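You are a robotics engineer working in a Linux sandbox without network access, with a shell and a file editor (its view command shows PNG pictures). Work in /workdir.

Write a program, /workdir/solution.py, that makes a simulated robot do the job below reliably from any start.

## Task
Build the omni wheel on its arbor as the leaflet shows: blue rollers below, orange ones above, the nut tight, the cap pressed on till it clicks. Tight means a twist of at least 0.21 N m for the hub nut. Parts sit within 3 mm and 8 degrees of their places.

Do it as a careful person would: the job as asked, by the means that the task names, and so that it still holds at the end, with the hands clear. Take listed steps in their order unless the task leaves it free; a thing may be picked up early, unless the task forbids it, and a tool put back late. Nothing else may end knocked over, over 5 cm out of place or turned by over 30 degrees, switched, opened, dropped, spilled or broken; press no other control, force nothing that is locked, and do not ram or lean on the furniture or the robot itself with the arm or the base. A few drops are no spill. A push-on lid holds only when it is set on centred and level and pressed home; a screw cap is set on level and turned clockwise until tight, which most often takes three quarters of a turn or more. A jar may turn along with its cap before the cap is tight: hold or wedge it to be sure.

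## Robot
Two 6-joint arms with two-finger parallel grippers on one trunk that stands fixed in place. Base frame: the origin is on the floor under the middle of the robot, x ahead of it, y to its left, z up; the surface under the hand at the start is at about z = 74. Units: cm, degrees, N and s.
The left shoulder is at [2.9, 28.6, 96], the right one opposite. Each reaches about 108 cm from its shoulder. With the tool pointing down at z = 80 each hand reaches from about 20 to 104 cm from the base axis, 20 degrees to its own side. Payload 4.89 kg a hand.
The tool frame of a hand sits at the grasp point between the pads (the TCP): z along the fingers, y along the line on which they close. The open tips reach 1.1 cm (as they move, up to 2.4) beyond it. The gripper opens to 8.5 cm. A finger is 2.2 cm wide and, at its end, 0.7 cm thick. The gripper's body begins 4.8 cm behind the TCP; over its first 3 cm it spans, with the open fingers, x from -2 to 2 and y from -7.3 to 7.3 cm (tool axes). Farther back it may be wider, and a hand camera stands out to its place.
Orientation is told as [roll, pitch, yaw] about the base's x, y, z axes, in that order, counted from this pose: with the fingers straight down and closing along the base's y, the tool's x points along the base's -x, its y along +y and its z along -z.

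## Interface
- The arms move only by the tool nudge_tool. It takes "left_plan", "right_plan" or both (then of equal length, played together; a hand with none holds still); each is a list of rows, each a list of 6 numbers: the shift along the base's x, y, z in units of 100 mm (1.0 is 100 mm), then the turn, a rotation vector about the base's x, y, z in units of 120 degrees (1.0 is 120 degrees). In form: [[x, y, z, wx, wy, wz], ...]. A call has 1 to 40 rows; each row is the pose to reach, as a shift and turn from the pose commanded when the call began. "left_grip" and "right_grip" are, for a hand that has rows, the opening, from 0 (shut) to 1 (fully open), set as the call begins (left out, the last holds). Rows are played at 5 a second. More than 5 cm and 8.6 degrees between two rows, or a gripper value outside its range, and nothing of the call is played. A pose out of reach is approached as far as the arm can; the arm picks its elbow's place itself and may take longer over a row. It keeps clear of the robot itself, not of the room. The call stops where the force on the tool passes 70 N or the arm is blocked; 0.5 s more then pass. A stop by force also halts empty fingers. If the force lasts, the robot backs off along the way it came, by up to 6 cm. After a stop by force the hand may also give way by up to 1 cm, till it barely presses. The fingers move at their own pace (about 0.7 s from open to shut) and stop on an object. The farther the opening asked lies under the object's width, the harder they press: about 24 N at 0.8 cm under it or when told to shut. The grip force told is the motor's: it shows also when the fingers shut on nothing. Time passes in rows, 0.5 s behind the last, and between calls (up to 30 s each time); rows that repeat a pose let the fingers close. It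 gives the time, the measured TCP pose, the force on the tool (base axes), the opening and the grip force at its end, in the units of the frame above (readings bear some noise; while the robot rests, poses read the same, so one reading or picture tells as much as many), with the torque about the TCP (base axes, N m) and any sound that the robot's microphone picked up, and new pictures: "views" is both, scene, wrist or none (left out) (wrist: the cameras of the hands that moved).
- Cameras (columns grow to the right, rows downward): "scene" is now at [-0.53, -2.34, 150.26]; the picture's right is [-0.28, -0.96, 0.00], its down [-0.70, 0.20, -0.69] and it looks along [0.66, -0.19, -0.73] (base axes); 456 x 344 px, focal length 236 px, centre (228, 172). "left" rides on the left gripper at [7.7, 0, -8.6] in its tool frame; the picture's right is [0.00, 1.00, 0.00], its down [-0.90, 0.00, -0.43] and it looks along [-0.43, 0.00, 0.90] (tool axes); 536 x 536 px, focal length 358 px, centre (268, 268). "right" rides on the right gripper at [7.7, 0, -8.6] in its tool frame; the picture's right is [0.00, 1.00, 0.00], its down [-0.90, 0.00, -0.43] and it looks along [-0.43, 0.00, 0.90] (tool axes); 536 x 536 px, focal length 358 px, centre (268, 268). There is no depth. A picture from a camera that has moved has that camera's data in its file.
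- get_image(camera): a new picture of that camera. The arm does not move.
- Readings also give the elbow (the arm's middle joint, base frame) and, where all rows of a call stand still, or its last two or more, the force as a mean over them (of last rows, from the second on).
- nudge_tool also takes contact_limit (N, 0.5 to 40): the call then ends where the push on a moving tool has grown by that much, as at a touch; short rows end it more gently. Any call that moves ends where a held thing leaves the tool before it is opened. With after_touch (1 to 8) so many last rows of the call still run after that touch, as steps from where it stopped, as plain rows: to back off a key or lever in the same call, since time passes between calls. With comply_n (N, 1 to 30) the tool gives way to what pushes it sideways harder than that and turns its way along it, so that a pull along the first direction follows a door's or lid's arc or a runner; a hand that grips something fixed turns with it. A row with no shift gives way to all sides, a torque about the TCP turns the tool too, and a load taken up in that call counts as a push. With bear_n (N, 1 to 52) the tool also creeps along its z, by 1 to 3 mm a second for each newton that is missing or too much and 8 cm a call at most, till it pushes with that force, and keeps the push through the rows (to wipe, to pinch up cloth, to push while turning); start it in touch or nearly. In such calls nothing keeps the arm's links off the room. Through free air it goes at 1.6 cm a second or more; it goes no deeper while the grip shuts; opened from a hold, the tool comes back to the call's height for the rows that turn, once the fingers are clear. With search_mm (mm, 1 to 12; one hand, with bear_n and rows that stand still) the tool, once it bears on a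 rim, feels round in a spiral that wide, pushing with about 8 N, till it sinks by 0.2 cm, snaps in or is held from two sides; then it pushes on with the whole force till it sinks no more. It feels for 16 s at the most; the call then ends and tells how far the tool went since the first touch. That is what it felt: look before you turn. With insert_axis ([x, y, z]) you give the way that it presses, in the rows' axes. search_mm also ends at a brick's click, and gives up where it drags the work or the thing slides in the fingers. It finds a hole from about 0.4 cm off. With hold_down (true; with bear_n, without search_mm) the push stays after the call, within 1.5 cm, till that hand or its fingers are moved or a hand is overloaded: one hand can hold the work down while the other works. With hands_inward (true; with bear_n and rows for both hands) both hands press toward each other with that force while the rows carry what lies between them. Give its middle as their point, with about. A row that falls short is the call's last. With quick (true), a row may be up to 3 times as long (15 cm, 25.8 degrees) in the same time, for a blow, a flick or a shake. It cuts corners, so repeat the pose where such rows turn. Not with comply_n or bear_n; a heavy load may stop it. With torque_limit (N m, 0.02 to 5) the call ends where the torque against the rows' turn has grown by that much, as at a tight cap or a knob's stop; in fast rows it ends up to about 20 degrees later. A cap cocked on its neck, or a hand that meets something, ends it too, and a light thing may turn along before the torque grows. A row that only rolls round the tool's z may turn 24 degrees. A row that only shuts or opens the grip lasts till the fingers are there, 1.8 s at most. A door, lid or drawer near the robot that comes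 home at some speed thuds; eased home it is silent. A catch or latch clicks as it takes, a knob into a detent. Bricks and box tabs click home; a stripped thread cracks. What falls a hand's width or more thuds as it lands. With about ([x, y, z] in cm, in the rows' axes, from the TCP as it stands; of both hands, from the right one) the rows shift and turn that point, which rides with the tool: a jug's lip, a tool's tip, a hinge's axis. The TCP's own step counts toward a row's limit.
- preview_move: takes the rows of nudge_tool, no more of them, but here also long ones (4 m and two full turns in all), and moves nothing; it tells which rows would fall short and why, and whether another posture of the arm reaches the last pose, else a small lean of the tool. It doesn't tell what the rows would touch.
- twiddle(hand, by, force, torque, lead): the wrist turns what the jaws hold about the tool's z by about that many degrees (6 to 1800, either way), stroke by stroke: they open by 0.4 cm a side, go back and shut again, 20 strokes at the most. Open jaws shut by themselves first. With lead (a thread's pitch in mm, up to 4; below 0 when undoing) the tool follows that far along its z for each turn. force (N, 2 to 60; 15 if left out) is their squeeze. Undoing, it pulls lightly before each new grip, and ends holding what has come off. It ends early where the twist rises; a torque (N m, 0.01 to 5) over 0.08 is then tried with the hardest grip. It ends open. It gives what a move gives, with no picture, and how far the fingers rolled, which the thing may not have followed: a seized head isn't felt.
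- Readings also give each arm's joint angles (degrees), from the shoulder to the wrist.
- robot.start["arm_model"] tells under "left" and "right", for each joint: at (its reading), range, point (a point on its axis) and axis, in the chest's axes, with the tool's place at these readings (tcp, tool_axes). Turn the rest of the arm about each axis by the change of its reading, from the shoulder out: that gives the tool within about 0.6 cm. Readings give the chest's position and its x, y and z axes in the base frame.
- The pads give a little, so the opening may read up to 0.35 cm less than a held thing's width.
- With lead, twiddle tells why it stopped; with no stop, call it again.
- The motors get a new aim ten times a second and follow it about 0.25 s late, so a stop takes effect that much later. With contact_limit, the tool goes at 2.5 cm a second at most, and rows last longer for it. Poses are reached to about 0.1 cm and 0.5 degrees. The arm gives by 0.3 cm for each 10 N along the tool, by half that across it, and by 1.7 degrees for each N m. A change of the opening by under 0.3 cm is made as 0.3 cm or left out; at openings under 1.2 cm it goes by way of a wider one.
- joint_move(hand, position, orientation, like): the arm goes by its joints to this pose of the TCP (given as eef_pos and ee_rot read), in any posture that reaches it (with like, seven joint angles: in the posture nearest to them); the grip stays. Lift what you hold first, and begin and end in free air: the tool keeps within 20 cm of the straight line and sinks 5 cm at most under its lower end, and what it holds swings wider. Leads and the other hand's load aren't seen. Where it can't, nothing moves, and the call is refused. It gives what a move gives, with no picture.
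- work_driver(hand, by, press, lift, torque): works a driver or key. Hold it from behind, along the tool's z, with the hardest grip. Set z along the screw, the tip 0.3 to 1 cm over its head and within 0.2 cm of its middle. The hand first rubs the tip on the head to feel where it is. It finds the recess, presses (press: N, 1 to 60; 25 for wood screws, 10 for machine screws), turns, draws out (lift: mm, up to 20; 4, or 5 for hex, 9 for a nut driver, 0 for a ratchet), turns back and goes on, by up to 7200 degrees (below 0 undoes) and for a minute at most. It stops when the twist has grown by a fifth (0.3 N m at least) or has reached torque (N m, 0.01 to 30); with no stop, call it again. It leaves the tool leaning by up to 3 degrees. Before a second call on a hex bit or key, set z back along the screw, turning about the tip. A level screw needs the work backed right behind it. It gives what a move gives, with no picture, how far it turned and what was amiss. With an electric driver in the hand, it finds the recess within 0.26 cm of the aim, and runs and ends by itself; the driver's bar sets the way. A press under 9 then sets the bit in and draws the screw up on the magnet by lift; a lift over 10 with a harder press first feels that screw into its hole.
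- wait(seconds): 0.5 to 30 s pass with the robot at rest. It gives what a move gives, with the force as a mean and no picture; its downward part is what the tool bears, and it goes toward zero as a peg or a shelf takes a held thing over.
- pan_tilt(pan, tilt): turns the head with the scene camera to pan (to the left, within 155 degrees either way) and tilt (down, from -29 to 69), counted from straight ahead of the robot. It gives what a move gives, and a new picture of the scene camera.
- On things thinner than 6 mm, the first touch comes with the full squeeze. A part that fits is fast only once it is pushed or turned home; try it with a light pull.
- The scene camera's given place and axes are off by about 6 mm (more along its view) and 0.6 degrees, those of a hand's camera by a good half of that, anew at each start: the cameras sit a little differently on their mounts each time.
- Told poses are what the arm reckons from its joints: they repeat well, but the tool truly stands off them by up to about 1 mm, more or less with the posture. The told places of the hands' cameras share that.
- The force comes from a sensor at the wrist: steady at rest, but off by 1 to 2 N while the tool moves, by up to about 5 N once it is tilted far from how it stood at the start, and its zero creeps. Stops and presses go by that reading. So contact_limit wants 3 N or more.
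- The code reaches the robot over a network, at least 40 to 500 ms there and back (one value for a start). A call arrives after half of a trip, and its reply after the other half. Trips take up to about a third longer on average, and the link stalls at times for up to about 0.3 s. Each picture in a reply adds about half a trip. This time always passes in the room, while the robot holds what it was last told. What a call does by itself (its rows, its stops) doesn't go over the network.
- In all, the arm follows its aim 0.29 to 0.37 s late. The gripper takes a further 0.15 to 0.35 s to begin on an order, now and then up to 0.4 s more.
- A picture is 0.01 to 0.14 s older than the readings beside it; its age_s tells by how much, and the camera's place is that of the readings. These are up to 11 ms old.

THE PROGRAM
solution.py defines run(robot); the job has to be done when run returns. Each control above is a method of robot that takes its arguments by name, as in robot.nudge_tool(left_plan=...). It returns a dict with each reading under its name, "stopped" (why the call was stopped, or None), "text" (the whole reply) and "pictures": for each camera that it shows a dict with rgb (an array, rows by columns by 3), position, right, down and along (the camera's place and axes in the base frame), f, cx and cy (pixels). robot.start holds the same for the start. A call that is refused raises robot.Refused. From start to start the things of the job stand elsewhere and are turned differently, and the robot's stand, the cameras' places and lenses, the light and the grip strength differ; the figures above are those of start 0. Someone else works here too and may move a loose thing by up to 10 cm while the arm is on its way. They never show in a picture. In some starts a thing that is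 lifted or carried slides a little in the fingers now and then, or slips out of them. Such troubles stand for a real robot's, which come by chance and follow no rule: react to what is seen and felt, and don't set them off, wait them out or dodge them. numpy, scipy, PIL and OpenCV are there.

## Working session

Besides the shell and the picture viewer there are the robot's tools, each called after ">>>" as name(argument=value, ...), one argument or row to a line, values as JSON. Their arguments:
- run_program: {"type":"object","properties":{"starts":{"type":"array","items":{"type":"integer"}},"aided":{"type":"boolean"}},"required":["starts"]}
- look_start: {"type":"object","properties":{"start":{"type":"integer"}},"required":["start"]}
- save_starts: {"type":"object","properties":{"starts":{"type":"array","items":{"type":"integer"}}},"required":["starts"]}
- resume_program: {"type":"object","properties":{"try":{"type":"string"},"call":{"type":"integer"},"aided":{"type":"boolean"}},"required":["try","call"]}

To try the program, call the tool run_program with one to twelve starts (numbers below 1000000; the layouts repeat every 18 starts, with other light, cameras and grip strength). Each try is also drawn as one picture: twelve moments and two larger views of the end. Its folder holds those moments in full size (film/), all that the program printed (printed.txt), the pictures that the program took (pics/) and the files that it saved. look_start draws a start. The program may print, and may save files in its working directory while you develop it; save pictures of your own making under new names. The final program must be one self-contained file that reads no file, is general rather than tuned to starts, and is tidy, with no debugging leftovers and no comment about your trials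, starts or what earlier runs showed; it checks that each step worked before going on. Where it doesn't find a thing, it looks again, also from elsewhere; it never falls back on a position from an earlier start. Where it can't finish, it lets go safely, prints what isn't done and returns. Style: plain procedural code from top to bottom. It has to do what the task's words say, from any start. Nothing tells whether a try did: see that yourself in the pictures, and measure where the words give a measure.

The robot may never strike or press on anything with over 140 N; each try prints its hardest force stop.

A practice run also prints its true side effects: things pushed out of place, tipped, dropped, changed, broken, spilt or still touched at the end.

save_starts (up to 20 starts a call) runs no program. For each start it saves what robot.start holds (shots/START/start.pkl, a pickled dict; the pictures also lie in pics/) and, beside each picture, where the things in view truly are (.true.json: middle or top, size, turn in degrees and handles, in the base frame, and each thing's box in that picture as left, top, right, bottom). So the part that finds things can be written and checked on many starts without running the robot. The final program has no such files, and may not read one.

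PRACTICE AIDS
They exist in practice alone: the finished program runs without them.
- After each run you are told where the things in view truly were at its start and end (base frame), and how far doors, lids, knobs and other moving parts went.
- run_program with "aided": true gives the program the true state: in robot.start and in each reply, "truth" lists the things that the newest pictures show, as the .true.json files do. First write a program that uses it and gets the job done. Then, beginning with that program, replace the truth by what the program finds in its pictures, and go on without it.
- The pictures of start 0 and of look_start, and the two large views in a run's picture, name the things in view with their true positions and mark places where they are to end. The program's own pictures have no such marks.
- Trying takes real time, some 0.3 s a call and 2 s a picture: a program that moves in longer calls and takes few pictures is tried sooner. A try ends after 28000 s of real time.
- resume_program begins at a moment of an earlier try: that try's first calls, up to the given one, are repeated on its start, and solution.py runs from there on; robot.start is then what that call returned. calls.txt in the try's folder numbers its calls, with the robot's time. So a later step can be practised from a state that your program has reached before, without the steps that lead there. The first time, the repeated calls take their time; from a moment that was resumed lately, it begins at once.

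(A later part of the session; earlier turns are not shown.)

```bash
cd /workdir; grep -n DROPPED runs/021_start7/log.txt runs/021_start9/log.txt | cut -c1-90; awk '/DROPPED/{c++} c==2' runs/021_start7/log.txt | grep -v stock | head -24 | cut -c1-200; awk '/DROPPED/{c++} c==4' runs/021_start9/log.txt | grep -v stock | head -36 | cut -c1-200
```

```text
runs/021_start7/log.txt:30: 193 #75 DROPPED cover [-5.4 -3.7 -4. ]
runs/021_start7/log.txt:40: 729 #99 DROPPED cover [ 4.6 -2.3 -4. ]
runs/021_start9/log.txt:21: 138 #61 DROPPED cover [ 6.2 -4.4 -4. ]
runs/021_start9/log.txt:40: 730 #110 DROPPED cover [ 3.  -3.8 -4. ]
runs/021_start9/log.txt:50:1085 #134 DROPPED cover [-5.8  0.9 -4. ]
runs/021_start9/log.txt:69:1417 #183 DROPPED cover [ 7.  -3.5 -4. ]
runs/021_start9/log.txt:111:3327 #353 DROPPED cover [-3.3  4.  -4. ]
 729 #99 DROPPED cover [ 4.6 -2.3 -4. ]
 732 #100 TRUTH [('wheel cover', [81.7, -15.5, 79.3], 73, -49.0)]
1497 #139 take cover [ 85.89 -17.45  79.89] ax [0.888 0.    0.459] yaw 75.8 s0.63 n681 | [ 82.15 -20.16  84.47] yaw -84 lean [ 26. -25.] o2.2 m-0.03 c0.13
1525 #143   fit2 cover [ 86.23 -17.57  79.2 ] ax [0.882 0.003 0.471] yaw 78.3 s0.40 n622 settled False
1525 #143   follow cover [ 86.21 -17.56  79.22] ax [0.882 0.003 0.471] yaw 78.3 s0.71 n273 d [-0.01  0.02  0.02]
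1533 #147   follow cover [ 86.52 -17.34  78.58] ax [0.882 0.003 0.471] yaw 72.3 s0.51 n124 d [ 0.31  0.22 -0.64]
1536 #149 grasp False [ 82.47 -20.47  83.64] yaw -85 lean [ 21. -27.] o2.2 m-0.24 c0.34 open 2.28 held None
1536 #149 PICK cover 0 False
1962 #175 take cover [ 86.07 -18.78  79.51] ax [0.888 0.002 0.461] yaw 90.9 s0.65 n660 | [ 82.15 -17.    84.38] yaw 86 lean [-17. -27.] o2.2 m-0.03 c0.13
1989 #179   fit2 cover [ 86.2  -18.54  79.22] ax [0.879 0.004 0.476] yaw 95.6 s0.42 n651 settled False
1989 #179   follow cover [ 86.   -18.74  79.59] ax [0.879 0.004 0.476] yaw 94.8 s0.74 n286 d [-0.2  -0.19  0.37]
1992 #181   * nudge_tool {'contact_limit': 4} stop: stopped in row 6 (right hand): the force on the tool changed by as much as was asked; the commanded pose now l [] F [-0.6, 1.4, -0.5] T [-0.17, -0.1
1996 #183   * nudge_tool {'contact_limit': 4} stop: stopped in row 5 (right hand): the force on the tool changed by as much as was asked; the commanded pose now l [] F [0.2, 0.9, -0.5] T [-0.12, -0.03
2001 #186 grasp False [ 81.91 -17.81  84.56] yaw 88 lean [ -9. -28.] o2.2 m-0.03 c0.13 open 2.28 held None
2001 #186 PICK cover 1 False
2562 #225 take cover [ 85.85 -17.41  79.98] ax [0.888 0.    0.46 ] yaw 75.0 s0.65 n669 | [ 82.08 -19.98  84.61] yaw -84 lean [ 25. -26.] o2.2 m-0.28 c0.13
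2585 #229   fit2 cover [ 86.19 -17.61  79.27] ax [0.883 0.001 0.47 ] yaw 76.8 s0.41 n623 settled False
2585 #229   follow cover [ 86.11 -15.95  79.41] ax [0.883 0.001 0.47 ] yaw 74.1 s0.74 n286 d [-0.08  1.66  0.14]
2591 #233   follow cover [ 86.44 -15.32  78.73] ax [0.883 0.001 0.47 ] yaw 67.4 s0.48 n119 d [ 0.33  0.63 -0.68]
2598 #235 grasp False [ 82.26 -18.41  84.04] yaw -84 lean [ 24. -26.] o2.2 m-0.28 c0.13 open 2.28 held None
2598 #235 PICK cover 2 False
2777 #248 take cover [ 82.23 -14.71  79.66] ax [0.98  0.002 0.197] yaw 87.3 s0.46 n386 | [ 79.95 -11.34  84.73] yaw 87 lean [-32. -10.] o2.2 m-0.03 c0.13
2808 #252   fit2 cover [ 81.9  -15.    80.95] ax [ 0.976 -0.06   0.21 ] yaw 83.5 s0.38 n289 settled False
2808 #252   follow cover [ 81.83 -15.04  81.32] ax [ 0.976 -0.06   0.21 ] yaw 83.5 s0.37 n153 d [-0.08 -0.04  0.37]
1417 #183 DROPPED cover [ 7.  -3.5 -4. ]
1419 #184 TRUTH [('wheel cover', [77.0, -17.3, 79.1], 56, 138.0)]
2043 #223 take cover [ 86.27 -16.95  76.76] ax [0.855 0.044 0.516] yaw 83.3 s0.47 n809 | [ 82.58 -20.35  80.78] yaw -82 lean [ 19. -29.] o2.2 m-0.30 c0.40
2074 #227   fit2 cover [ 86.35 -16.72  76.77] ax [0.85  0.048 0.525] yaw 82.9 s0.42 n623 settled False
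2074 #227   follow cover [ 86.46 -16.88  76.6 ] ax [0.85  0.048 0.525] yaw 82.9 s0.74 n265 d [ 0.11 -0.16 -0.17]
2080 #231   follow cover [ 86.64 -17.15  76.29] ax [0.85  0.048 0.525] yaw 80.5 s0.52 n126 d [ 0.19 -0.27 -0.31]
2083 #233 grasp False [ 82.71 -20.22  80.63] yaw -82 lean [ 18. -30.] o2.2 m-0.30 c0.40 open 2.28 held None
2083 #233 PICK cover 0 False
2253 #246 take cover [ 86.11 -16.25  76.83] ax [0.834 0.05  0.55 ] yaw 84.1 s0.44 n777 | [ 81.86 -13.65  80.8 ] yaw 91 lean [ -6. -34.] o2.2 m-0.35 c0.45
2278 #250   fit2 cover [ 86.49 -15.68  75.8 ] ax [0.861 0.051 0.507] yaw 82.0 s0.31 n494 settled False
2278 #250   follow cover [ 86.61 -15.14  75.54] ax [0.861 0.051 0.507] yaw 80.4 s0.53 n135 d [ 0.12  0.54 -0.26]
2290 #255   follow cover [ 86.47 -14.12  75.72] ax [0.861 0.051 0.507] yaw 81.6 s0.42 n118 d [-0.13  1.02  0.17]
2293 #257 grasp False [ 82.84 -18.23  79.83] yaw -81 lean [ 22. -28.] o2.2 m-0.24 c0.34 open 2.28 held None
2293 #257 PICK cover 1 False
2469 #270 take cover [ 86.   -16.28  77.01] ax [0.834 0.046 0.55 ] yaw 85.7 s0.46 n763 | [ 81.71 -13.73  81.07] yaw 89 lean [-11. -34.] o2.2 m-0.30 c0.40
2492 #274   fit2 cover [ 86.57 -15.91  75.73] ax [0.856 0.054 0.514] yaw 87.1 s0.34 n482 settled False
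2492 #274   follow cover [ 86.67 -16.09  75.58] ax [0.856 0.054 0.514] yaw 86.3 s0.67 n133 d [ 0.1  -0.18 -0.15]
2503 #279   follow cover [ 86.79 -15.89  75.39] ax [0.856 0.054 0.514] yaw 86.5 s0.59 n128 d [ 0.12  0.19 -0.2 ]
2506 #281 grasp False [ 83.19 -19.91  79.41] yaw -81 lean [ 24. -28.] o2.2 m-0.54 c0.39 open 2.28 held None
2506 #281 PICK cover 2 False
3055 #320 take cover [ 86.27 -16.91  76.82] ax [0.85  0.048 0.525] yaw 84.3 s0.48 n862 | [ 82.17 -14.03  80.86] yaw 89 lean [-15. -32.] o2.2 m-0.30 c0.40
3084 #324   fit2 cover [ 86.78 -16.85  75.57] ax [0.876 0.048 0.48 ] yaw 84.5 s0.28 n475 settled False
3084 #324   follow cover [ 86.86 -16.71  75.41] ax [0.876 0.048 0.48 ] yaw 86.0 s0.49 n134 d [ 0.08  0.15 -0.16]
3106 #328   follow cover [ 86.95 -16.15  75.2 ] ax [0.876 0.048 0.48 ] yaw 85.7 s0.49 n99 d [ 0.09  0.56 -0.2 ]
3108 #330 grasp False [ 82.94 -14.51  79.78] yaw -86 lean [  4. -29.] o2.2 m-0.39 c0.49 open 2.28 held None
3108 #330 PICK cover 3 False
3274 #343 take cover [ 78.72 -18.28  78.22] ax [ 0.459 -0.241  0.855] yaw 60.5 s0.85 n1451 | [ 79.19 -18.52  79.76] yaw 5 lean [16. 18.] o5.3 m-0.15 c0.21
3307 #347   fit2 cover [ 78.73 -18.29  78.35] ax [ 0.461 -0.242  0.854] yaw 60.6 s0.90 n782 settled False
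3307 #347   follow cover [ 78.74 -18.3   78.35] ax [ 0.461 -0.242  0.854] yaw 60.6 s0.92 n388 d [ 0.01 -0.01 -0.  ]
3318 #351   follow cover [ 78.74 -18.3   78.34] ax [ 0.461 -0.242  0.854] yaw 60.6 s0.83 n302 d [-0.    0.   -0.01]
3318 #351 grasp True [ 79.22 -18.53  79.89] yaw 5 lean [16. 18.] o5.3 m-0.15 c0.21 open 3.92 held cover [ 0.03 -0.22  1.6 ] ax [-0.174  0.    -0.985] yaw 125.5 s0.83 n302
3318 #351 PICK cover 4 True
3318 #351 RECOVERED cover
```

```bash
cd /workdir; ls; ls dev; wc -l dev/p*.py; cat dev/build.sh
```

```text
__pycache__
dev
pics
runs
shots
solution.py
start0
view
ba0.py
base.py
build.sh
cal0.pkl
cal12.pkl
dbg.py
lg.sh
m.py
meas.py
meas2.py
mont.py
o.py
old_p1.py
old_p2.py
p1_shapes.py
p2_vision.py
p3_motion.py
p4_survey.py
p5_handle.py
p6_build.py
q.py
resume.txt
stock12.pkl
sum.py
t1.py
t10.py
t11.py
t12.py
t13.py
t14.py
t15.py
t16.py
t17.py
t18.py
t19.py
t2.py
t20.py
t21.py
t22.py
t23.py
t24.py
t25.py
t3.py
t4.py
t5.py
t6.py
t7.py
t8.py
t9.py
truth.pkl
v.py
v2.py
x0.npy
x1.py
x2.py
x3.py
x4.py
x5.py
x6.py
x7.py
x8.py
x9.py
xc.py
xl.py
  172 dev/p1_shapes.py
  272 dev/p2_vision.py
  103 dev/p3_motion.py
  139 dev/p4_survey.py
  294 dev/p5_handle.py
  233 dev/p6_build.py
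 1213 total
#!/bin/bash
# usage: build.sh parts...
cd /workdir; out=""; for p in "$@"; do out="$out dev/$p.py"; done; cat $out > solution.py; python3 -m py_compile solution.py && wc -l solution.py
```

```bash
cd /workdir; cat dev/p1_shapes.py dev/p2_vision.py
```

```text
"""Builds the omni wheel on its arbor with the right hand, guided by that hand's camera and by touch.

Lengths are in cm, angles in degrees, forces in N. A "thing" is a dict with its kind, its place p and its axes R.
"""
from itertools import product
from types import SimpleNamespace

import cv2
import numpy as np
from scipy.spatial import cKDTree
from scipy.spatial.transform import Rotation

state = SimpleNamespace()


# ---------------------------------------------------------------- geometry

UP = np.array([0.0, 0.0, 1.0])
LEVEL = np.zeros(3)


def turned(vector):
    """Rotation matrix of a rotation vector in degrees."""
    return Rotation.from_rotvec(np.asarray(vector, float), degrees=True).as_matrix()


def heading(angle):
    return np.array([np.cos(np.radians(angle)), np.sin(np.radians(angle)), 0.0])


def bearing(vector):
    return np.degrees(np.arctan2(vector[1], vector[0]))


def wrapped(angle, period=360):
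    return (angle + period / 2) % period - period / 2


def spun(points, angle):
    return np.asarray(points, float) @ turned(angle * UP)[:2, :2].T


def ring(radius, corners=40, start=0.0):
    return np.array([radius * heading(start + 360 * k / corners)[:2] for k in range(corners)])


def pentagon(apothem):
    return ring(apothem / np.cos(np.radians(36)), 5, 36)


def block(x, y, half_x, half_y):
    return np.array([[x + a * half_x, y + b * half_y] for a, b in ((-1, -1), (1, -1), (1, 1), (-1, 1))])


def lattice(half_x, half_y, step):
    """Level grid of points about the origin, rows along y and columns along x."""
    x, y = np.meshgrid(*(step * np.arange(-int(half / step), int(half / step) + 1) for half in (half_x, half_y)))
    return np.dstack([x, y, 0 * x])


def upright(kind, place, yaw):
    return {"kind": kind, "p": np.array(place, float), "R": turned(yaw * UP)}


def placed(points, thing):
    return thing["p"] + points @ thing["R"].T


def relative(thing, frame):
    return dict(thing, p=(thing["p"] - frame["p"]) @ frame["R"], R=frame["R"].T @ thing["R"])


def absolute(thing, frame):
    return dict(thing, p=placed(thing["p"], frame), R=frame["R"] @ thing["R"])


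def apart(thing, other):
    return np.linalg.norm((thing["p"] - other["p"])[:2])


# ---------------------------------------------------------------- the parts

ROLLERS, DISCS = ("blue", "orange"), ("carrier", "cover")
DECK = 2.1             # height of one carrier, which is also the step between the two rows of rollers
AXLE = 4.2             # length of a roller's axle
SEAT_RADIUS = 4.5      # from the arbor to the axle of a seated roller
SEAT_DEPTH = 0.45      # from a carrier's top down to that axle
CAP = 0.675            # half the cap's height
STUD_TOP = 5.95        # from the lower carrier's top up to the end of the stud


def lobe(slot=0.0):
    """Outline of the lobe between the pockets at 0 and 72 degrees, with axle slots of the given half width."""
    notch = [(SEAT_RADIUS + a * slot, b) for a, b in ((-1, 1.57), (-1, 2.18), (1, 2.18), (1, 1.57))] if slot else []
    side = np.array([(3.36, 1.57)] + notch)
    rim = [5.33 * heading(a)[:2] for a in np.linspace(17.13, 54.87, 7)]
    return np.vstack([side, rim, spun(side[::-1] * [1, -1], 72)])


def star(start):
    return np.vstack([spun(lobe(), start + 72 * k) for k in range(5)])


def roller_deck(start, floor):
    """Plate, slotted lobes and hub of a carrier whose top is at height 0 and whose first pocket is at start."""
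    layers = ((0.0, floor, -0.6), (0.24, None, -0.15), (0.39, None, 0.0))
    lobes = [(spun(np.vstack([lobe(slot), 4.15 * heading(36)[:2]]), start + 72 * k), bottom, top)
             for k in range(5) for slot, bottom, top in layers]
    return [(spun(pentagon(3.36), start), floor, -1.08), (pentagon(1.75), -1.08, 0.0)] + lobes


def height_in(shape, at):
    index = np.clip(np.round((at[..., :2] + shape["half"]) / shape["cell"]), 0, len(shape["heights"]) - 1).astype(int)
    return shape["heights"][index[..., 1], index[..., 0]]


def prism_shape(prisms, rest, colour, bore=None, rounded=(), yaws=(0,)):
    """Height map and edge samples of a stack of prisms (outline, bottom, top); rounded ones have no edges."""
    cell, half = 0.04, max(np.abs(outline).max() for outline, _, _ in prisms) + 0.5
    heights = np.full((int(2 * half / cell) + 1,) * 2, -99.0, np.float32)
    holes = [] if bore is None else [(bore, None, -99.0)]
    for outline, _, top in sorted([*prisms, *rounded], key=lambda prism: prism[2]) + holes:
        cv2.fillPoly(heights, [np.round((outline + half) / cell * 16).astype(np.int32)], top, shift=4)
    shape, samples = {"heights": heights, "half": half, "cell": cell, "rest": rest, "colour": colour, "yaws": yaws}, []
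    for outline, bottom, top in prisms + [(outline[::-1], None, 0.0) for outline, _, _ in holes]:
        for a, b in zip(outline, np.roll(outline, -1, 0)):
            length = np.linalg.norm(b - a)
            along, count = (b - a) / length, max(1, int(length / 0.2))
            for share in (np.arange(count) + 0.5) / count:
                at, out = a + share * (b - a), np.array([along[1], -along[0]])
                beside = height_in(shape, at + 0.1 * out)
                if beside < top - 0.1 and height_in(shape, at - 0.1 * out) < top + 0.1:
                    samples.append([*at, top, *along, 0, 0])
                if bottom is not None and beside < bottom + 0.1:
                    samples.append([*at, bottom, *along, 0, 1])
    samples, faces = np.array(samples), lattice(half, half, 0.35).reshape(-1, 3)
    faces[:, 2] = height_in(shape, faces)
    faces, low = faces[faces[:, 2] > -99], samples[:, 6] > 0
    return dict(shape, points=samples[:, :3], tangents=samples[:, 3:6], low=low, faces=faces, cloud=np.vstack([faces, samples[:, :3]]))


def round_shape(profile, rest, colour):
    """A convex solid about its z axis with the profile (z, radius)."""
    hull, faces = (np.vstack([np.c_[ring(radius * share, corners), np.full(corners, z)] for z, radius in profile])
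                   for share, corners in ((1, 72), (0.7, 8)))
    return {"hull": hull, "faces": faces, "cloud": hull[::3], "rest": rest, "colour": colour, "yaws": (0,)}


def roller_shape(colour):
    """A barrel on its axle, which lies along x."""
    barrel = round_shape([(z, 1.0 - 0.2 * (z / 1.5) ** 2) for z in np.linspace(-1.5, 1.5, 21)], 1.0, colour)
    cloud = np.vstack([barrel["cloud"][:, ::-1], lattice(2.15, 0.15, 0.15).reshape(-1, 3) + 0.15 * UP])
    return dict(barrel, hull=barrel["hull"][:, ::-1], faces=barrel["faces"][:, ::-1], cloud=cloud, yaws=range(0, 180, 12))


BORE = pentagon(1.01)
POST = [(pentagon(0.97), 0.0, 2.9), (ring(0.45, 12), 2.9, STUD_TOP)]
FORKS = [(block(x, y, 0.45, 0.7), 0.5, 1.85) for x in (-2.1, 2.1) for y in 4.4 * np.arange(-2, 3)]
FIFTH = range(0, 72, 4)
SHAPES = {  # rest is the height of a thing's origin over what it lies on
    "arbor": prism_shape(roller_deck(0, -1.48), 4.05, "pale", rounded=POST, yaws=FIFTH),
    "carrier": prism_shape([(star(0), -DECK, 0.65 - DECK)] + roller_deck(36, 0.65 - DECK), DECK, "dark", BORE, yaws=FIFTH),
    "cover": prism_shape([(star(36), -1.55, -0.9), (pentagon(1.75), -0.9, 0.0)], 1.55, "pale", BORE, yaws=FIFTH),
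    "blue": roller_shape("blue"),
    "orange": roller_shape("orange"),
    "washer": prism_shape([(ring(1.7, 48), -0.3, 0.0)], 0.3, "pale", ring(0.52, 24)),
    "nut": prism_shape([(ring(1.48, 48), -1.0, 0.0)], 1.0, "brass", ring(0.5, 24)),
    "cap": round_shape([(-CAP, 0.9), (CAP - 0.25, 0.9), (CAP - 0.08, 0.82), (CAP, 0.66)], CAP, "red"),
    "rack": prism_shape([(block(0, 0, 2.8, 11.0), 0.0, 0.5)] + FORKS, 0.0, "wood", yaws=range(0, 180, 5)),
    "stand": prism_shape([(block(0, 0, 2.2, 2.2), 0.0, 0.4)], 0.0, "wood", rounded=[(ring(0.45, 12), 0.4, 1.7)]),
    "foot": prism_shape([(block(0, 0, 4.5, 6.0), 0.0, 0.6)], 0.0, "pale"),
}


# ---------------------------------------------------------------- seeing

MOUNT_PLACE = np.array([7.7, 0.0, -8.65])
MOUNT_AXES = np.array([[0.0, -0.9031, -0.4295], [1.0, 0.0, 0.0], [0.0, -0.4295, 0.9031]])
COLOURS = {  # ranges of hue, saturation and value
    "blue": [((200, 240), (0.45, 1), (0.09, 1))],
    "orange": [((13, 31), (0.68, 1), (0.09, 1))],
    "red": [((-15, 13), (0.45, 1), (0.09, 1))],
    "brass": [((35, 46), (0.66, 1), (0.09, 1)), ((46, 66), (0.33, 1), (0.09, 1))],
    "wood": [((24, 44), (0.28, 0.66), (0.09, 1))],
    "mat": [((85, 170), (0.15, 0.55), (0.09, 1))],
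    "pale": [((0, 360), (0, 0.26), (0.38, 1))],
    "dark": [((0, 360), (0, 0.3), (0, 0.38))],
}
GREYS = ("pale", "dark")


def tip_depth(opening):
    """How far the finger tips reach beyond the TCP."""
    return np.sqrt(5.75 ** 2 - (opening / 2 - 0.565) ** 2) - 3.3


def finger_blocks(opening):
    """Convex pieces of the fingers and their links, as corner points in the tool frame."""
    tip, gap = tip_depth(opening), opening / 2
    pieces = [[(1.1, gap, tip), (1.1, gap + 0.75, tip), (1.1, gap, tip - 3.8), (1.1, gap + 0.75, tip - 3.8)],
              [(0.8, gap + 0.7, tip - 0.7), (0.8, gap + 1.4, tip - 0.7), (0.8, gap + 0.7, tip - 4), (0.8, gap + 1.4, tip - 4)],
              [(1.95, gap + 0.1, tip - 3.8), (1.95, gap + 1.5, tip - 3.8), (1.4, gap + 3.1, tip - 4.4),
               (1.4, 6.4 + 0.11 * opening, -6.8), (1.95, 0.9, -6.8)]]
    return [np.array([(s * x, side * y, z) for x, y, z in piece for s in (-1, 1)]) for piece in pieces for side in (-1, 1)]


def make_view(picture, opening):
    """A picture with the pose of the tool that carried the camera."""
    axes = np.array([picture["right"], picture["down"], picture["along"]], float).T @ MOUNT_AXES.T
    axes = Rotation.from_matrix(axes).as_matrix()
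    rgb = cv2.GaussianBlur(picture["rgb"].astype(np.float32), (0, 0), 0.7)
    return {"p": np.array(picture["position"], float) - axes @ MOUNT_PLACE, "R": axes, "f": picture["f"],
            "centre": np.array([picture["cx"], picture["cy"]]) - 0.5, "rgb": rgb, "opening": opening,
            "hsv": cv2.cvtColor(np.minimum(rgb / 255, 1), cv2.COLOR_RGB2HSV), "masks": {}}


def eye(view):
    """Place and axes of the camera, with the calibrated error of its mount."""
    return view["p"] + view["R"] @ state.lens_place, view["R"] @ state.lens_axes


def project(view, points):
    place, axes = eye(view)
    local = (points - place) @ axes
    return local[..., :2] / np.maximum(local[..., 2:], 0.1) * view["f"] + view["centre"]


def sample(image, pixels):
    pixels = pixels.astype(np.float32)
    flat = pixels if pixels.ndim == 3 else pixels[None]
    values = cv2.remap(image, flat[..., 0], flat[..., 1], cv2.INTER_LINEAR)
    return values if pixels.ndim == 3 else values[0]


def mask(view, name):
    """Pixels of a colour, or ("clear") those that neither the hand nor the picture's border spoils."""
    if name not in view["masks"]:
        hue, saturation, value = cv2.split(view["hsv"])
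        if name == "clear":
            found = np.zeros(hue.shape, np.uint8)
            found[3:-40, 3:-3] = 1
            for piece in finger_blocks(view["opening"]):
                corners = project(view, placed(piece, view))
                cv2.fillConvexPoly(found, cv2.convexHull(corners.round().astype(np.int32)), 0)
            found = cv2.erode(found, np.ones((7, 7), np.uint8))
        else:
            found = np.any([((hue - h[0]) % 360 <= h[1] - h[0]) & (s[0] <= saturation) & (saturation <= s[1])
                            & (v[0] <= value) & (value <= v[1]) for h, s, v in COLOURS[name]], 0)
        view["masks"][name] = found.astype(np.float32)
    return view["masks"][name]


def hidden(thing, points, place):
    """Which points the body of a prism-shaped thing hides from a camera at place."""
    shape = SHAPES[thing["kind"]]
    points, place = (points - thing["p"]) @ thing["R"], (place - thing["p"]) @ thing["R"]
    rays = place - points
    rays /= np.linalg.norm(rays, axis=1, keepdims=True)
    steps = points[:, None] + rays[:, None] * np.r_[np.arange(0.2, 3, 0.15), np.arange(3, 11, 0.4)][:, None]
    return (height_in(shape, steps) > steps[..., 2] + 0.03).any(1)


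def contour(thing, view):
    """Visible edge points of a thing and their normals in the picture."""
    shape, (place, _) = SHAPES[thing["kind"]], eye(view)
    if "hull" in shape:
        cloud = placed(shape["hull"], thing)
        pixels = project(view, cloud)
        order = cv2.convexHull((pixels - pixels.mean(0)).astype(np.float32), returnPoints=False)[:, 0]
        order = np.r_[order, order[0]]
        path = np.r_[0, np.cumsum(np.linalg.norm(np.diff(pixels[order], axis=0), axis=1))]
        marks = np.linspace(0, path[-1], int(np.clip(path[-1] / 2.5, 20, 120)), endpoint=False)
        points, ahead, behind = (np.stack([np.interp((marks + shift) % path[-1], path, c) for c in cloud[order].T], 1)
                                 for shift in (0, 1, -1))
        tangents, keep = ahead - behind, True
    else:
        points, tangents = placed(shape["points"], thing), shape["tangents"] @ thing["R"].T
        rays = (place - points) / np.linalg.norm(place - points, axis=1, keepdims=True)
        facing = (np.cross(tangents, thing["R"][:, 2]) * rays).sum(1)
        keep = ~hidden(thing, points, place) & (~shape["low"] | (facing > 0.2))
    keep = keep & (sample(mask(view, "clear"), project(view, points)) > 0.99)
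    points, tangents = points[keep], tangents[keep]
    along = project(view, points + 0.01 * tangents) - project(view, points)
    along /= np.linalg.norm(along, axis=1, keepdims=True) + 1e-9
    return points, np.c_[along[:, 1], -along[:, 0]]


def edge_offsets(view, pixels, normals, shape, reach):
    """Distance along each normal to the likeliest edge in the picture; nan where there is none."""
    steps = np.arange(-reach - 1.5, reach + 1.6, 0.5)
    lines = pixels[:, None] + steps[None, :, None] * normals[:, None]
    side = normals[:, None, ::-1] * [1, -1]
    rgb = sum(sample(view["rgb"], lines + k * side) for k in (-1, 0, 1)) / 3
    channels = rgb @ np.array([[0.33, 1, 0], [0.33, -1, 0.8], [0.33, 0, -0.8]]) * [0.4 if "hull" in shape else 1.2, 1, 1]
    slope = np.linalg.norm(channels[:, 4:] - channels[:, :-4], axis=2)
    before, here, after = slope[:, :-2], slope[:, 1:-1], slope[:, 2:]
    steps, lines = steps[3:-3], lines[:, 3:-3]
    contrast = here / np.sqrt(rgb[:, 3:-3].mean(2) + 20)
    score = ((here >= before) & (here > after) & (contrast > 0.35)) * np.sqrt(contrast) * np.exp(-(steps / reach) ** 2)
    if "hull" in shape:
        inside, outside = (sample(mask(view, shape["colour"]), lines + k * normals[:, None]) for k in (-2.5, 3))
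        score *= (inside > 0.5) & (outside < 0.5)
    rows, best = np.arange(len(pixels)), score.argmax(1)
    before, here, after = before[rows, best], here[rows, best], after[rows, best]
    offsets = steps[best] + 0.25 * (after - before) / np.maximum(2 * here - before - after, 1e-6)
    return np.where(score[rows, best] > 0, offsets, np.nan)


def refine(thing, views, spread, reaches=(7, 5, 3, 2, 2), calibrate=False):
    """Fits a thing's pose to the edges in the views, and with calibrate the camera's mount as well.

    spread holds the doubt about the given pose along and about the thing's own axes. The result's "support" is the share
    of the visible edges that the pictures bear out, and "seen" their number.
    """
    thing, frame, shape = dict(thing), thing["R"], SHAPES[thing["kind"]]
    doubt = np.r_[spread[:3], np.radians(spread[3:]), [0.5] * 3, [0.01] * 3, [0.015] * 3 * len(views)] + 1e-5
    doubt[6:12] *= 1 if calibrate else 1e-4
    total = np.zeros(len(doubt))
    for reach in reaches:
        slopes, misses = [np.zeros((0, len(doubt)))], [np.zeros(0)]
        for k, view in enumerate(views):
            view = dict(view, p=view["p"] + total[12 + 3 * k:15 + 3 * k])
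            points, normals = contour(thing, view)
            if len(points) == 0:
                continue
            place, axes = eye(view)
            local = (points - place) @ axes
            pull = np.c_[normals, -(normals * local[:, :2]).sum(1) / local[:, 2]] * view["f"] / local[:, 2:] @ axes.T
            slope = np.zeros((len(points), len(doubt)))
            slope[:, :6] = np.c_[pull @ frame, np.cross(points - thing["p"], pull) @ frame]
            slope[:, 6:12] = -np.c_[pull @ view["R"], np.cross(points - place, pull) @ view["R"]]
            slope[:, 12 + 3 * k:15 + 3 * k] = -pull
            slopes.append(slope)
            misses.append(edge_offsets(view, project(view, points), normals, shape, reach))
        slope, miss = np.vstack(slopes), np.concatenate(misses)
        thing["seen"], found = len(miss), np.isfinite(miss)
        slope, miss, step = slope[found], miss[found], np.zeros(len(doubt))
        for scale in reach * np.array([0.7, 0.4, 0.25, 0.2]):
            weight = 1 / (1 + ((miss - slope @ step) / scale) ** 2) ** 2 / 0.6 ** 2
            step = np.linalg.solve(slope.T * weight @ slope + np.diag(doubt ** -2.0),
                                   slope.T * weight @ miss - total / doubt ** 2)
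        total += step
        thing["p"] = thing["p"] + frame @ step[:3]
        thing["R"] = turned(np.degrees(frame @ step[3:6])) @ thing["R"]
        thing["support"] = (np.abs(miss - slope @ step) < 0.9).sum() / max(thing["seen"], 1)
        if calibrate:
            state.lens_place = state.lens_place + step[6:9]
            state.lens_axes = turned(np.degrees(step[9:12])) @ state.lens_axes
            for view in views:
                view["masks"].pop("clear", None)
    return thing


def has_colour(thing, views):
    """Whether the pictures show the thing's own colour where its faces would be."""
    shape = SHAPES[thing["kind"]]
    clear, right = (np.hstack([sample(mask(view, name), project(view, placed(shape["faces"], thing))) for view in views])
                    for name in ("clear", shape["colour"]))
    return clear @ right > 0.55 * clear.sum()


def confirmed(thing, views, support=0.4):
    return thing["seen"] > 15 and (thing["support"] > 0.8 or thing["support"] > support and has_colour(thing, views))


def silhouette(view, things):
    covered = np.zeros(view["rgb"].shape[:2], np.uint8)
    for thing in things:
        outline = project(view, placed(SHAPES[thing["kind"]]["cloud"], thing))
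        cv2.fillConvexPoly(covered, cv2.convexHull(outline.round().astype(np.int32)), 1)
    return cv2.dilate(covered, np.ones((9, 9), np.uint8))


def without(view, things):
    """The view with the things blanked out."""
    return dict(view, masks={"clear": mask(view, "clear") * (1 - silhouette(view, things))})


# ---------------------------------------------------------------- searching

GRID = 0.2


def lay_out(views, grid, colour):
    """The views as seen from above on a level grid: the share of a colour, or else the edges' doubled directions."""
    total, weight = 0, 0
    for view in views:
        pixels = project(view, grid)
        clear = sample(mask(view, "clear"), pixels)
        if colour not in GREYS:
            seated = silhouette(view, [thing for thing in state.built if thing["kind"] == colour])
            layer = sample(mask(view, colour) * (1 - seated), pixels)
        else:
            flat = np.log(sample(view["rgb"], pixels) + 12)
            slope = cv2.Sobel(flat, -1, 1, 0) + 1j * cv2.Sobel(flat, -1, 0, 1)
            layer = (slope ** 2).sum(2) / ((np.abs(slope) ** 2).sum(2) + 0.5)
        total, weight = total + clear * layer, weight + clear
    field = total / np.maximum(weight, 1)
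    return [cv2.GaussianBlur(part.astype(np.float32), (0, 0), 1.0) for part in (field.real, field.imag)]


def stencil(shape, axes):
    """Points and weights that match a thing with the given axes: its footprint if it has a colour, else its upper edges."""
    if shape["colour"] in GREYS:
        normals = shape["tangents"][~shape["low"]] @ axes.T @ [1j, -1, 0]
        return shape["points"][~shape["low"]] @ axes.T, normals ** 2 / len(normals)
    corners = shape.get("hull", shape["cloud"]) @ axes.T
    outline = cv2.convexHull(corners[:, :2].astype(np.float32))
    points = lattice(*np.abs(corners).max(0)[:2] + 1, GRID).reshape(-1, 3) + UP * np.median(corners[:, 2])
    depth = np.array([cv2.pointPolygonTest(outline, tuple(point[:2]), True) for point in points])
    inside, around = depth > 0, (depth < -0.3) & (depth > -0.9)
    return points, inside / inside.sum() - 0.7 * around / around.sum()


def matches(kind, views, area, lifts, leans=(LEVEL,)):
    """Rough poses of the things of a kind in an area (a frame with half sizes), the best match first."""
    shape, fields, poses = SHAPES[kind], {}, []
    by_edges, radius = shape["colour"] in GREYS, np.linalg.norm(shape["cloud"][:, :2], axis=1).max()
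    size = int(radius / GRID) + 7
    grid = placed(lattice(*np.add(area["half"], size * GRID), GRID), area) * [1, 1, 0]
    best, which = np.zeros(grid.shape[:2]), np.zeros(grid.shape[:2], int)
    for lean, yaw in product(leans, shape["yaws"]):
        axes, tilt = turned(lean) @ turned(yaw * UP), np.radians(np.linalg.norm(lean))
        points, weights = stencil(shape, axes)
        cells, levels = np.clip(np.round(points[:, :2] / GRID).astype(int) + size, 0, 2 * size), np.round(points[:, 2] / 0.8)
        for lift in lifts:
            height, score = state.floor + lift + shape["rest"] * np.cos(tilt) + radius * np.sin(tilt), -0.01 * lift
            for level in set(levels):
                layer = round((height + points[levels == level, 2].mean()) / GRID)
                if layer not in fields:
                    fields[layer] = lay_out(views, grid + layer * GRID * UP, shape["colour"])
                kernel = np.zeros((2 * size + 1,) * 2, complex)
                np.add.at(kernel, tuple(cells[levels == level].T[::-1]), weights[levels == level])
                score += sum(cv2.filter2D(field, -1, part) for field, part in zip(fields[layer], (kernel.real, kernel.imag)) if part.any())
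            which[score > best], best = len(poses), np.maximum(best, score)
            poses.append((height, area["R"] @ axes))
    best, which, grid = (array[size:-size, size:-size] for array in (best, which, grid))
    found = []
    while len(found) < 8 and best.max() > (0.1 if by_edges else 0.3):
        at = np.unravel_index(best.argmax(), best.shape)
        height, axes = poses[which[at]]
        found.append({"kind": kind, "p": grid[at] + height * UP, "R": axes, "score": best[at]})
        best[np.linalg.norm(grid - grid[at], axis=2) < 0.75 * radius + 0.7] = 0
    return [thing for thing in found if has_colour(thing, views)]
```

```bash
cd /workdir; cat dev/p3_motion.py dev/p4_survey.py
```

```text
# ---------------------------------------------------------------- moving

DOWN = np.diag([-1.0, 1.0, -1.0])
REACH = 81.0           # greatest distance from the shoulder to the end of the forearm
SIDE_ROOM = 9.5        # how far that end may go beyond the mat's right edge, toward the wall
MAX_YAW = 130


def attitude(yaw, lean=LEVEL):
    """Tool axes: fingers down, turned by yaw, then leaned by a level rotation vector."""
    return turned(lean) @ turned(yaw * UP) @ DOWN


def lean_and_yaw(axes):
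    pivot = np.cross(-UP, axes[:, 2])
    lean = pivot / max(np.linalg.norm(pivot), 1e-9) * np.degrees(np.arccos(min(1.0, -axes[2, 2])))
    return lean, bearing(-(turned(-lean) @ axes)[:, 0])


def overreach(pose):
    """By how much a tool pose would take the forearm's end too far out, and too far to the right."""
    wrist = pose["p"] - 24.2 * pose["R"][:, 2] - state.shoulder
    across = heading(bearing(wrist) - np.degrees(np.arcsin(13.3 / np.linalg.norm(wrist[:2]))) + 90)
    link = np.cross(across, pose["R"][:, 2])
    end = wrist + 10 * link / np.linalg.norm(link) - 13.3 * across
    beside = (state.mat["p"] - state.shoulder - end) @ state.mat["R"][:, 1] - state.mat["half"][1]
    return np.linalg.norm(end) - REACH, beside - SIDE_ROOM


def within_reach(pose, pivot):
    """The pose, leaned about pivot toward the robot and away from the wall as far as the arm needs it."""
    leans = turned(heading(bearing(pivot - state.shoulder) - 90)), turned(-state.mat["R"][:, 0])
    for _ in range(50):
        excess = overreach(pose)
        if max(excess) <= 0:
            break
        lean = leans[np.argmax(excess)]
        pose = {"p": pivot + lean @ (pose["p"] - pivot), "R": lean @ pose["R"]}
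    return pose


def shifted(pose, shift):
    return dict(pose, p=pose["p"] + shift)


def turn_between(first, last):
    return Rotation.from_matrix(last["R"] @ first["R"].T).as_rotvec(degrees=True)


def reading(name):
    return np.array(state.reply["right_" + name], float)


def read_pose():
    return {"p": reading("eef_pos"), "R": Rotation.from_euler("xyz", reading("ee_rot"), degrees=True).as_matrix() @ DOWN}


def between(first, last, pace):
    """Poses that lead from first to last in even steps, without turning the wrist through its end."""
    first, last = (np.hstack([pose["p"], *lean_and_yaw(pose["R"])]) for pose in (first, last))
    turn = np.linalg.norm((last - first)[3:6]) + abs(last[6] - first[6])
    count = int(max(1, np.ceil(np.linalg.norm((last - first)[:3]) / pace), np.ceil(turn / 8)))
    return [{"p": row[:3], "R": attitude(row[6], row[3:6])} for row in np.linspace(first, last, count + 1)[1:]]


def move(*poses, pace=4.0, opening=None, rest=0, **options):
    """Leads the tool through the poses at pace cm a row; tells whether it got there."""
    path = [state.tool]
    for pose in poses:
        path += between(path[-1], pose, pace)
    path = path[1:] + path[-1:] * rest
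    if opening is not None:
        options["right_grip"] = opening / 8.5
    while path:
        start, part, path = state.tool, path[:30], path[30:]
        rows = [[*(pose["p"] - start["p"]) / 10, *turn_between(start, pose) / 120] for pose in part]
        state.reply = state.robot.nudge_tool(right_plan=rows, **options)
        state.clicked |= any(f"heard: {sound}" in state.reply["text"] for sound in ("snap", "click"))
        state.tool, line = part[-1], part[-1]["p"] - start["p"]
        if state.reply["stopped"] and "contact_limit" in options:
            state.tool = shifted(start, line * (line @ (reading("eef_pos") - start["p"])) / (line @ line))
            return False
        if state.reply["stopped"] or "out of reach" in state.reply["text"]:
            state.tool = read_pose()
            return False
    return True


def look(*poses, rest=1, **options):
    """Moves, then takes a picture with the hand's camera, whose pose also corrects the reckoned pose."""
    move(*poses, rest=rest, **options)
    view = make_view(state.robot.get_image(camera="right")["pictures"]["right"], float(reading("opening")))
    drift, twist = view["p"] - state.tool["p"], turn_between(state.tool, view)
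    state.tool = {"p": view["p"] - 0.75 * np.clip(drift, -0.15, 0.15), "R": turned(-0.75 * np.clip(twist, -0.4, 0.4)) @ view["R"]}
    return view


def viewpoint(target, distance, yaw, lean=LEVEL):
    """Tool pose from which the camera sees target a little off the picture's middle, away from the fingers."""
    axes = attitude(yaw, lean)
    return within_reach({"p": target - axes @ (MOUNT_PLACE + distance * np.array([-0.28, 0.0, 0.96])), "R": axes}, target)


# ---------------------------------------------------------------- the bench

PARTS = {"blue": 5, "carrier": 1, "orange": 5, "cover": 1, "washer": 1, "nut": 1, "cap": 1}
LIFTS = (0.0, 0.6, 1.2)    # how far over the mat a loose part may rest
LEANS = [tilt * heading(way) for tilt, step in ((12, 60), (23, 36), (34, 30)) for way in range(0, 360, step)]
STEEP_LEANS = [tilt * heading(way) for tilt in (45, 56, 67, 78) for way in range(0, 360, 18)]


class Unfinished(Exception):
    """The job cannot be carried on."""


def outline_mat(green, grid):
    """Frame and half sizes of the largest green patch, with x across the bench; None unless it is mat-sized."""
    count, labels, stats, _ = cv2.connectedComponentsWithStats(cv2.morphologyEx(np.uint8(green), cv2.MORPH_OPEN, np.ones((3, 3))))
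    if count < 2:
        return None
    points = grid[labels == 1 + stats[1:, cv2.CC_STAT_AREA].argmax()]
    middle, _, angle = cv2.minAreaRect(points[:, :2].astype(np.float32))
    mat = upright("mat", [*middle, state.floor], wrapped(angle, 90))
    mat["half"] = np.abs((points - mat["p"]) @ mat["R"]).max(0)[:2]
    return mat if mat["half"].min() > 10 else None


def find_mat():
    """Finds the green mat roughly with the head camera."""
    for pan in (None, -20, 10, -45, 40):
        reply = state.robot.start if pan is None else state.robot.pan_tilt(pan=pan, tilt=46)
        picture, grid = reply["pictures"]["scene"], lattice(50, 80, 0.5) + [75, 0, state.floor]
        local = (grid - picture["position"]) @ np.array([picture["right"], picture["down"], picture["along"]]).T
        pixels = local[..., :2] / np.maximum(local[..., 2:], 1) * picture["f"] + [picture["cx"], picture["cy"]]
        hsv = cv2.cvtColor(sample(picture["rgb"].astype(np.float32), pixels) / 255, cv2.COLOR_RGB2HSV)
        state.mat = outline_mat(mask({"hsv": hsv, "masks": {}}, "mat"), grid)
        if state.mat:
            return
    raise Unfinished("the mat was not found")


def overview(yaw=0):
    """Pictures of the whole mat and the bench around it."""
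    x, y = state.mat["half"] * [0.5, 0.72]
    targets = placed(np.array([(-x, -y, 0), (-x, 0, 0), (-x, y, 0), (x, y, 0), (x, 0, 0), (x, -y, 0)]), state.mat)
    poses = [viewpoint(target, 35, yaw) for target in targets]
    move(within_reach(shifted(state.tool, UP * max(0, state.floor + 17 - state.tool["p"][2])), state.tool["p"]), opening=8.5)
    return [look(pose) for pose in poses]


def recognise(kind, views, area, lifts=LIFTS, leans=(LEVEL,)):
    """The things of a kind that the views bear out, the best match first."""
    found = []
    for thing in matches(kind, views, area, lifts, leans):
        if not found or thing["score"] > 0.55 * found[0]["score"]:
            thing = refine(thing, views, doubt_about(kind), (9, 6, 4, 3, 2))
            if confirmed(thing, views, 0.4 if SHAPES[kind]["colour"] in GREYS else 0.15):
                found.append(thing)
    return found


def doubt_about(kind):
    if kind in ROLLERS:
        return [0.5, 0.5, 0.5, 0, 6, 10]
    return [0.5, 0.5, 0.5, 2, 2, 5 if len(SHAPES[kind]["yaws"]) > 1 else 0]


def trace_mat(views):
    grid = placed(lattice(*state.mat["half"] + 10, GRID), state.mat)
    state.mat = outline_mat(lay_out(views, grid, "mat")[0] > 0.5, grid) or state.mat


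def calibrate_on(wheel):
    """Looks at the lower carrier from all round and fits its pose and the camera's mount, the least turned views first."""
    sides = [(0, 15), (0, -20), (-65, 0), (-125, -20), (-90, 18), (65, 0), (125, -20), (90, 18)]
    views = [look(viewpoint(wheel["p"], 23, yaw, pitch * heading(yaw - 90))) for yaw, pitch in sides]
    state.lens_place, state.lens_axes = MOUNT_PLACE, MOUNT_AXES
    wheel = refine(wheel, views[:2], [0.7, 0.7, 0.7, 0, 0, 4], (14, 10, 7, 5))
    for limit, reaches in ((65, (20, 14, 10, 7, 5, 3, 2)), (90, (10, 7, 5, 3, 2)), (125, (10, 7, 5, 3, 2, 2))):
        chosen = [view for view, (yaw, _) in zip(views, sides) if abs(yaw) <= limit]
        wheel = refine(wheel, chosen, [1, 1, 1, 0, 0, 4], reaches, calibrate=True)
    return wheel


def find_wheel():
    """Finds the lower carrier on its arbor; gives the pictures of the bench."""
    for yaw in (0, 30, -30):
        views = overview(yaw)
        trace_mat(views)
        for wheel in matches("arbor", views, state.mat, [0.0])[:2]:
            state.wheel = calibrate_on(wheel)
            if state.wheel["support"] > 0.55:
                state.floor = state.mat["p"][2] = state.wheel["p"][2] - SHAPES["arbor"]["rest"]
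                trace_mat(views)
                return views
    raise Unfinished("the lower carrier was not found on its arbor")


def doubtful(thing):
    """Whether a part has been looked for at that place more than once in vain."""
    return sum(apart(thing, old) < 1 and old["kind"] == thing["kind"] for old in state.missed) > 1


def take_stock(views, margin):
    """Notes where the loose parts lie: on the mat or up to margin beside it, else on the wheel, else leaning on something."""
    bench = dict(shifted(state.mat, -state.mat["R"][:, 0]), half=state.mat["half"] + [3.5, margin])
    on_wheel, heights = dict(state.wheel, half=(6, 6)), np.arange(2.5, 10, 0.7)
    state.loose = []
    for kind, count in PARTS.items():
        missing = count - sum(thing["kind"] == kind for thing in state.built)
        found = [thing for thing in recognise(kind, views, bench) if apart(thing, state.wheel) > 5] if missing else []
        if sum(not doubtful(thing) for thing in found) < missing:
            found += recognise(kind, views, on_wheel, heights)
            if SHAPES[kind]["colour"] in GREYS:
                found += recognise(kind, views, bench, [0.0], LEANS) + recognise(kind, views, on_wheel, heights[:8], LEANS)
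                if kind in DISCS:
                    found += recognise(kind, views, dict(state.wheel, half=(10, 10)), [0.0], STEEP_LEANS)
                found.sort(key=lambda thing: -thing["support"])
        found.sort(key=doubtful)
        state.loose += found[:missing]


def survey():
    """Finds the wheel, the loose parts, and the fixtures that the fingers have to keep clear of."""
    find_mat()
    views = find_wheel()
    take_stock(views, 7)
    under = [("foot", state.wheel)] + [("stand", thing) for thing in state.loose
                                       if thing["kind"] == "washer" and thing["p"][2] > state.floor + 1]
    state.fixtures = [upright(kind, [*thing["p"][:2], state.floor], bearing(state.mat["R"][:, 0])) for kind, thing in under]
    state.fixtures += recognise("rack", views, state.mat, [0.0])[:2]


def search_for(kind):
    """Looks over the bench anew, from several sides if need be, until a loose part of a kind is known."""
    for yaw in (0, 35, -35):
        if not any(thing["kind"] == kind for thing in state.loose):
            take_stock(overview(yaw), 14)
    if not any(thing["kind"] == kind for thing in state.loose):
        raise Unfinished(f"no loose part of the kind '{kind}' was found")
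```

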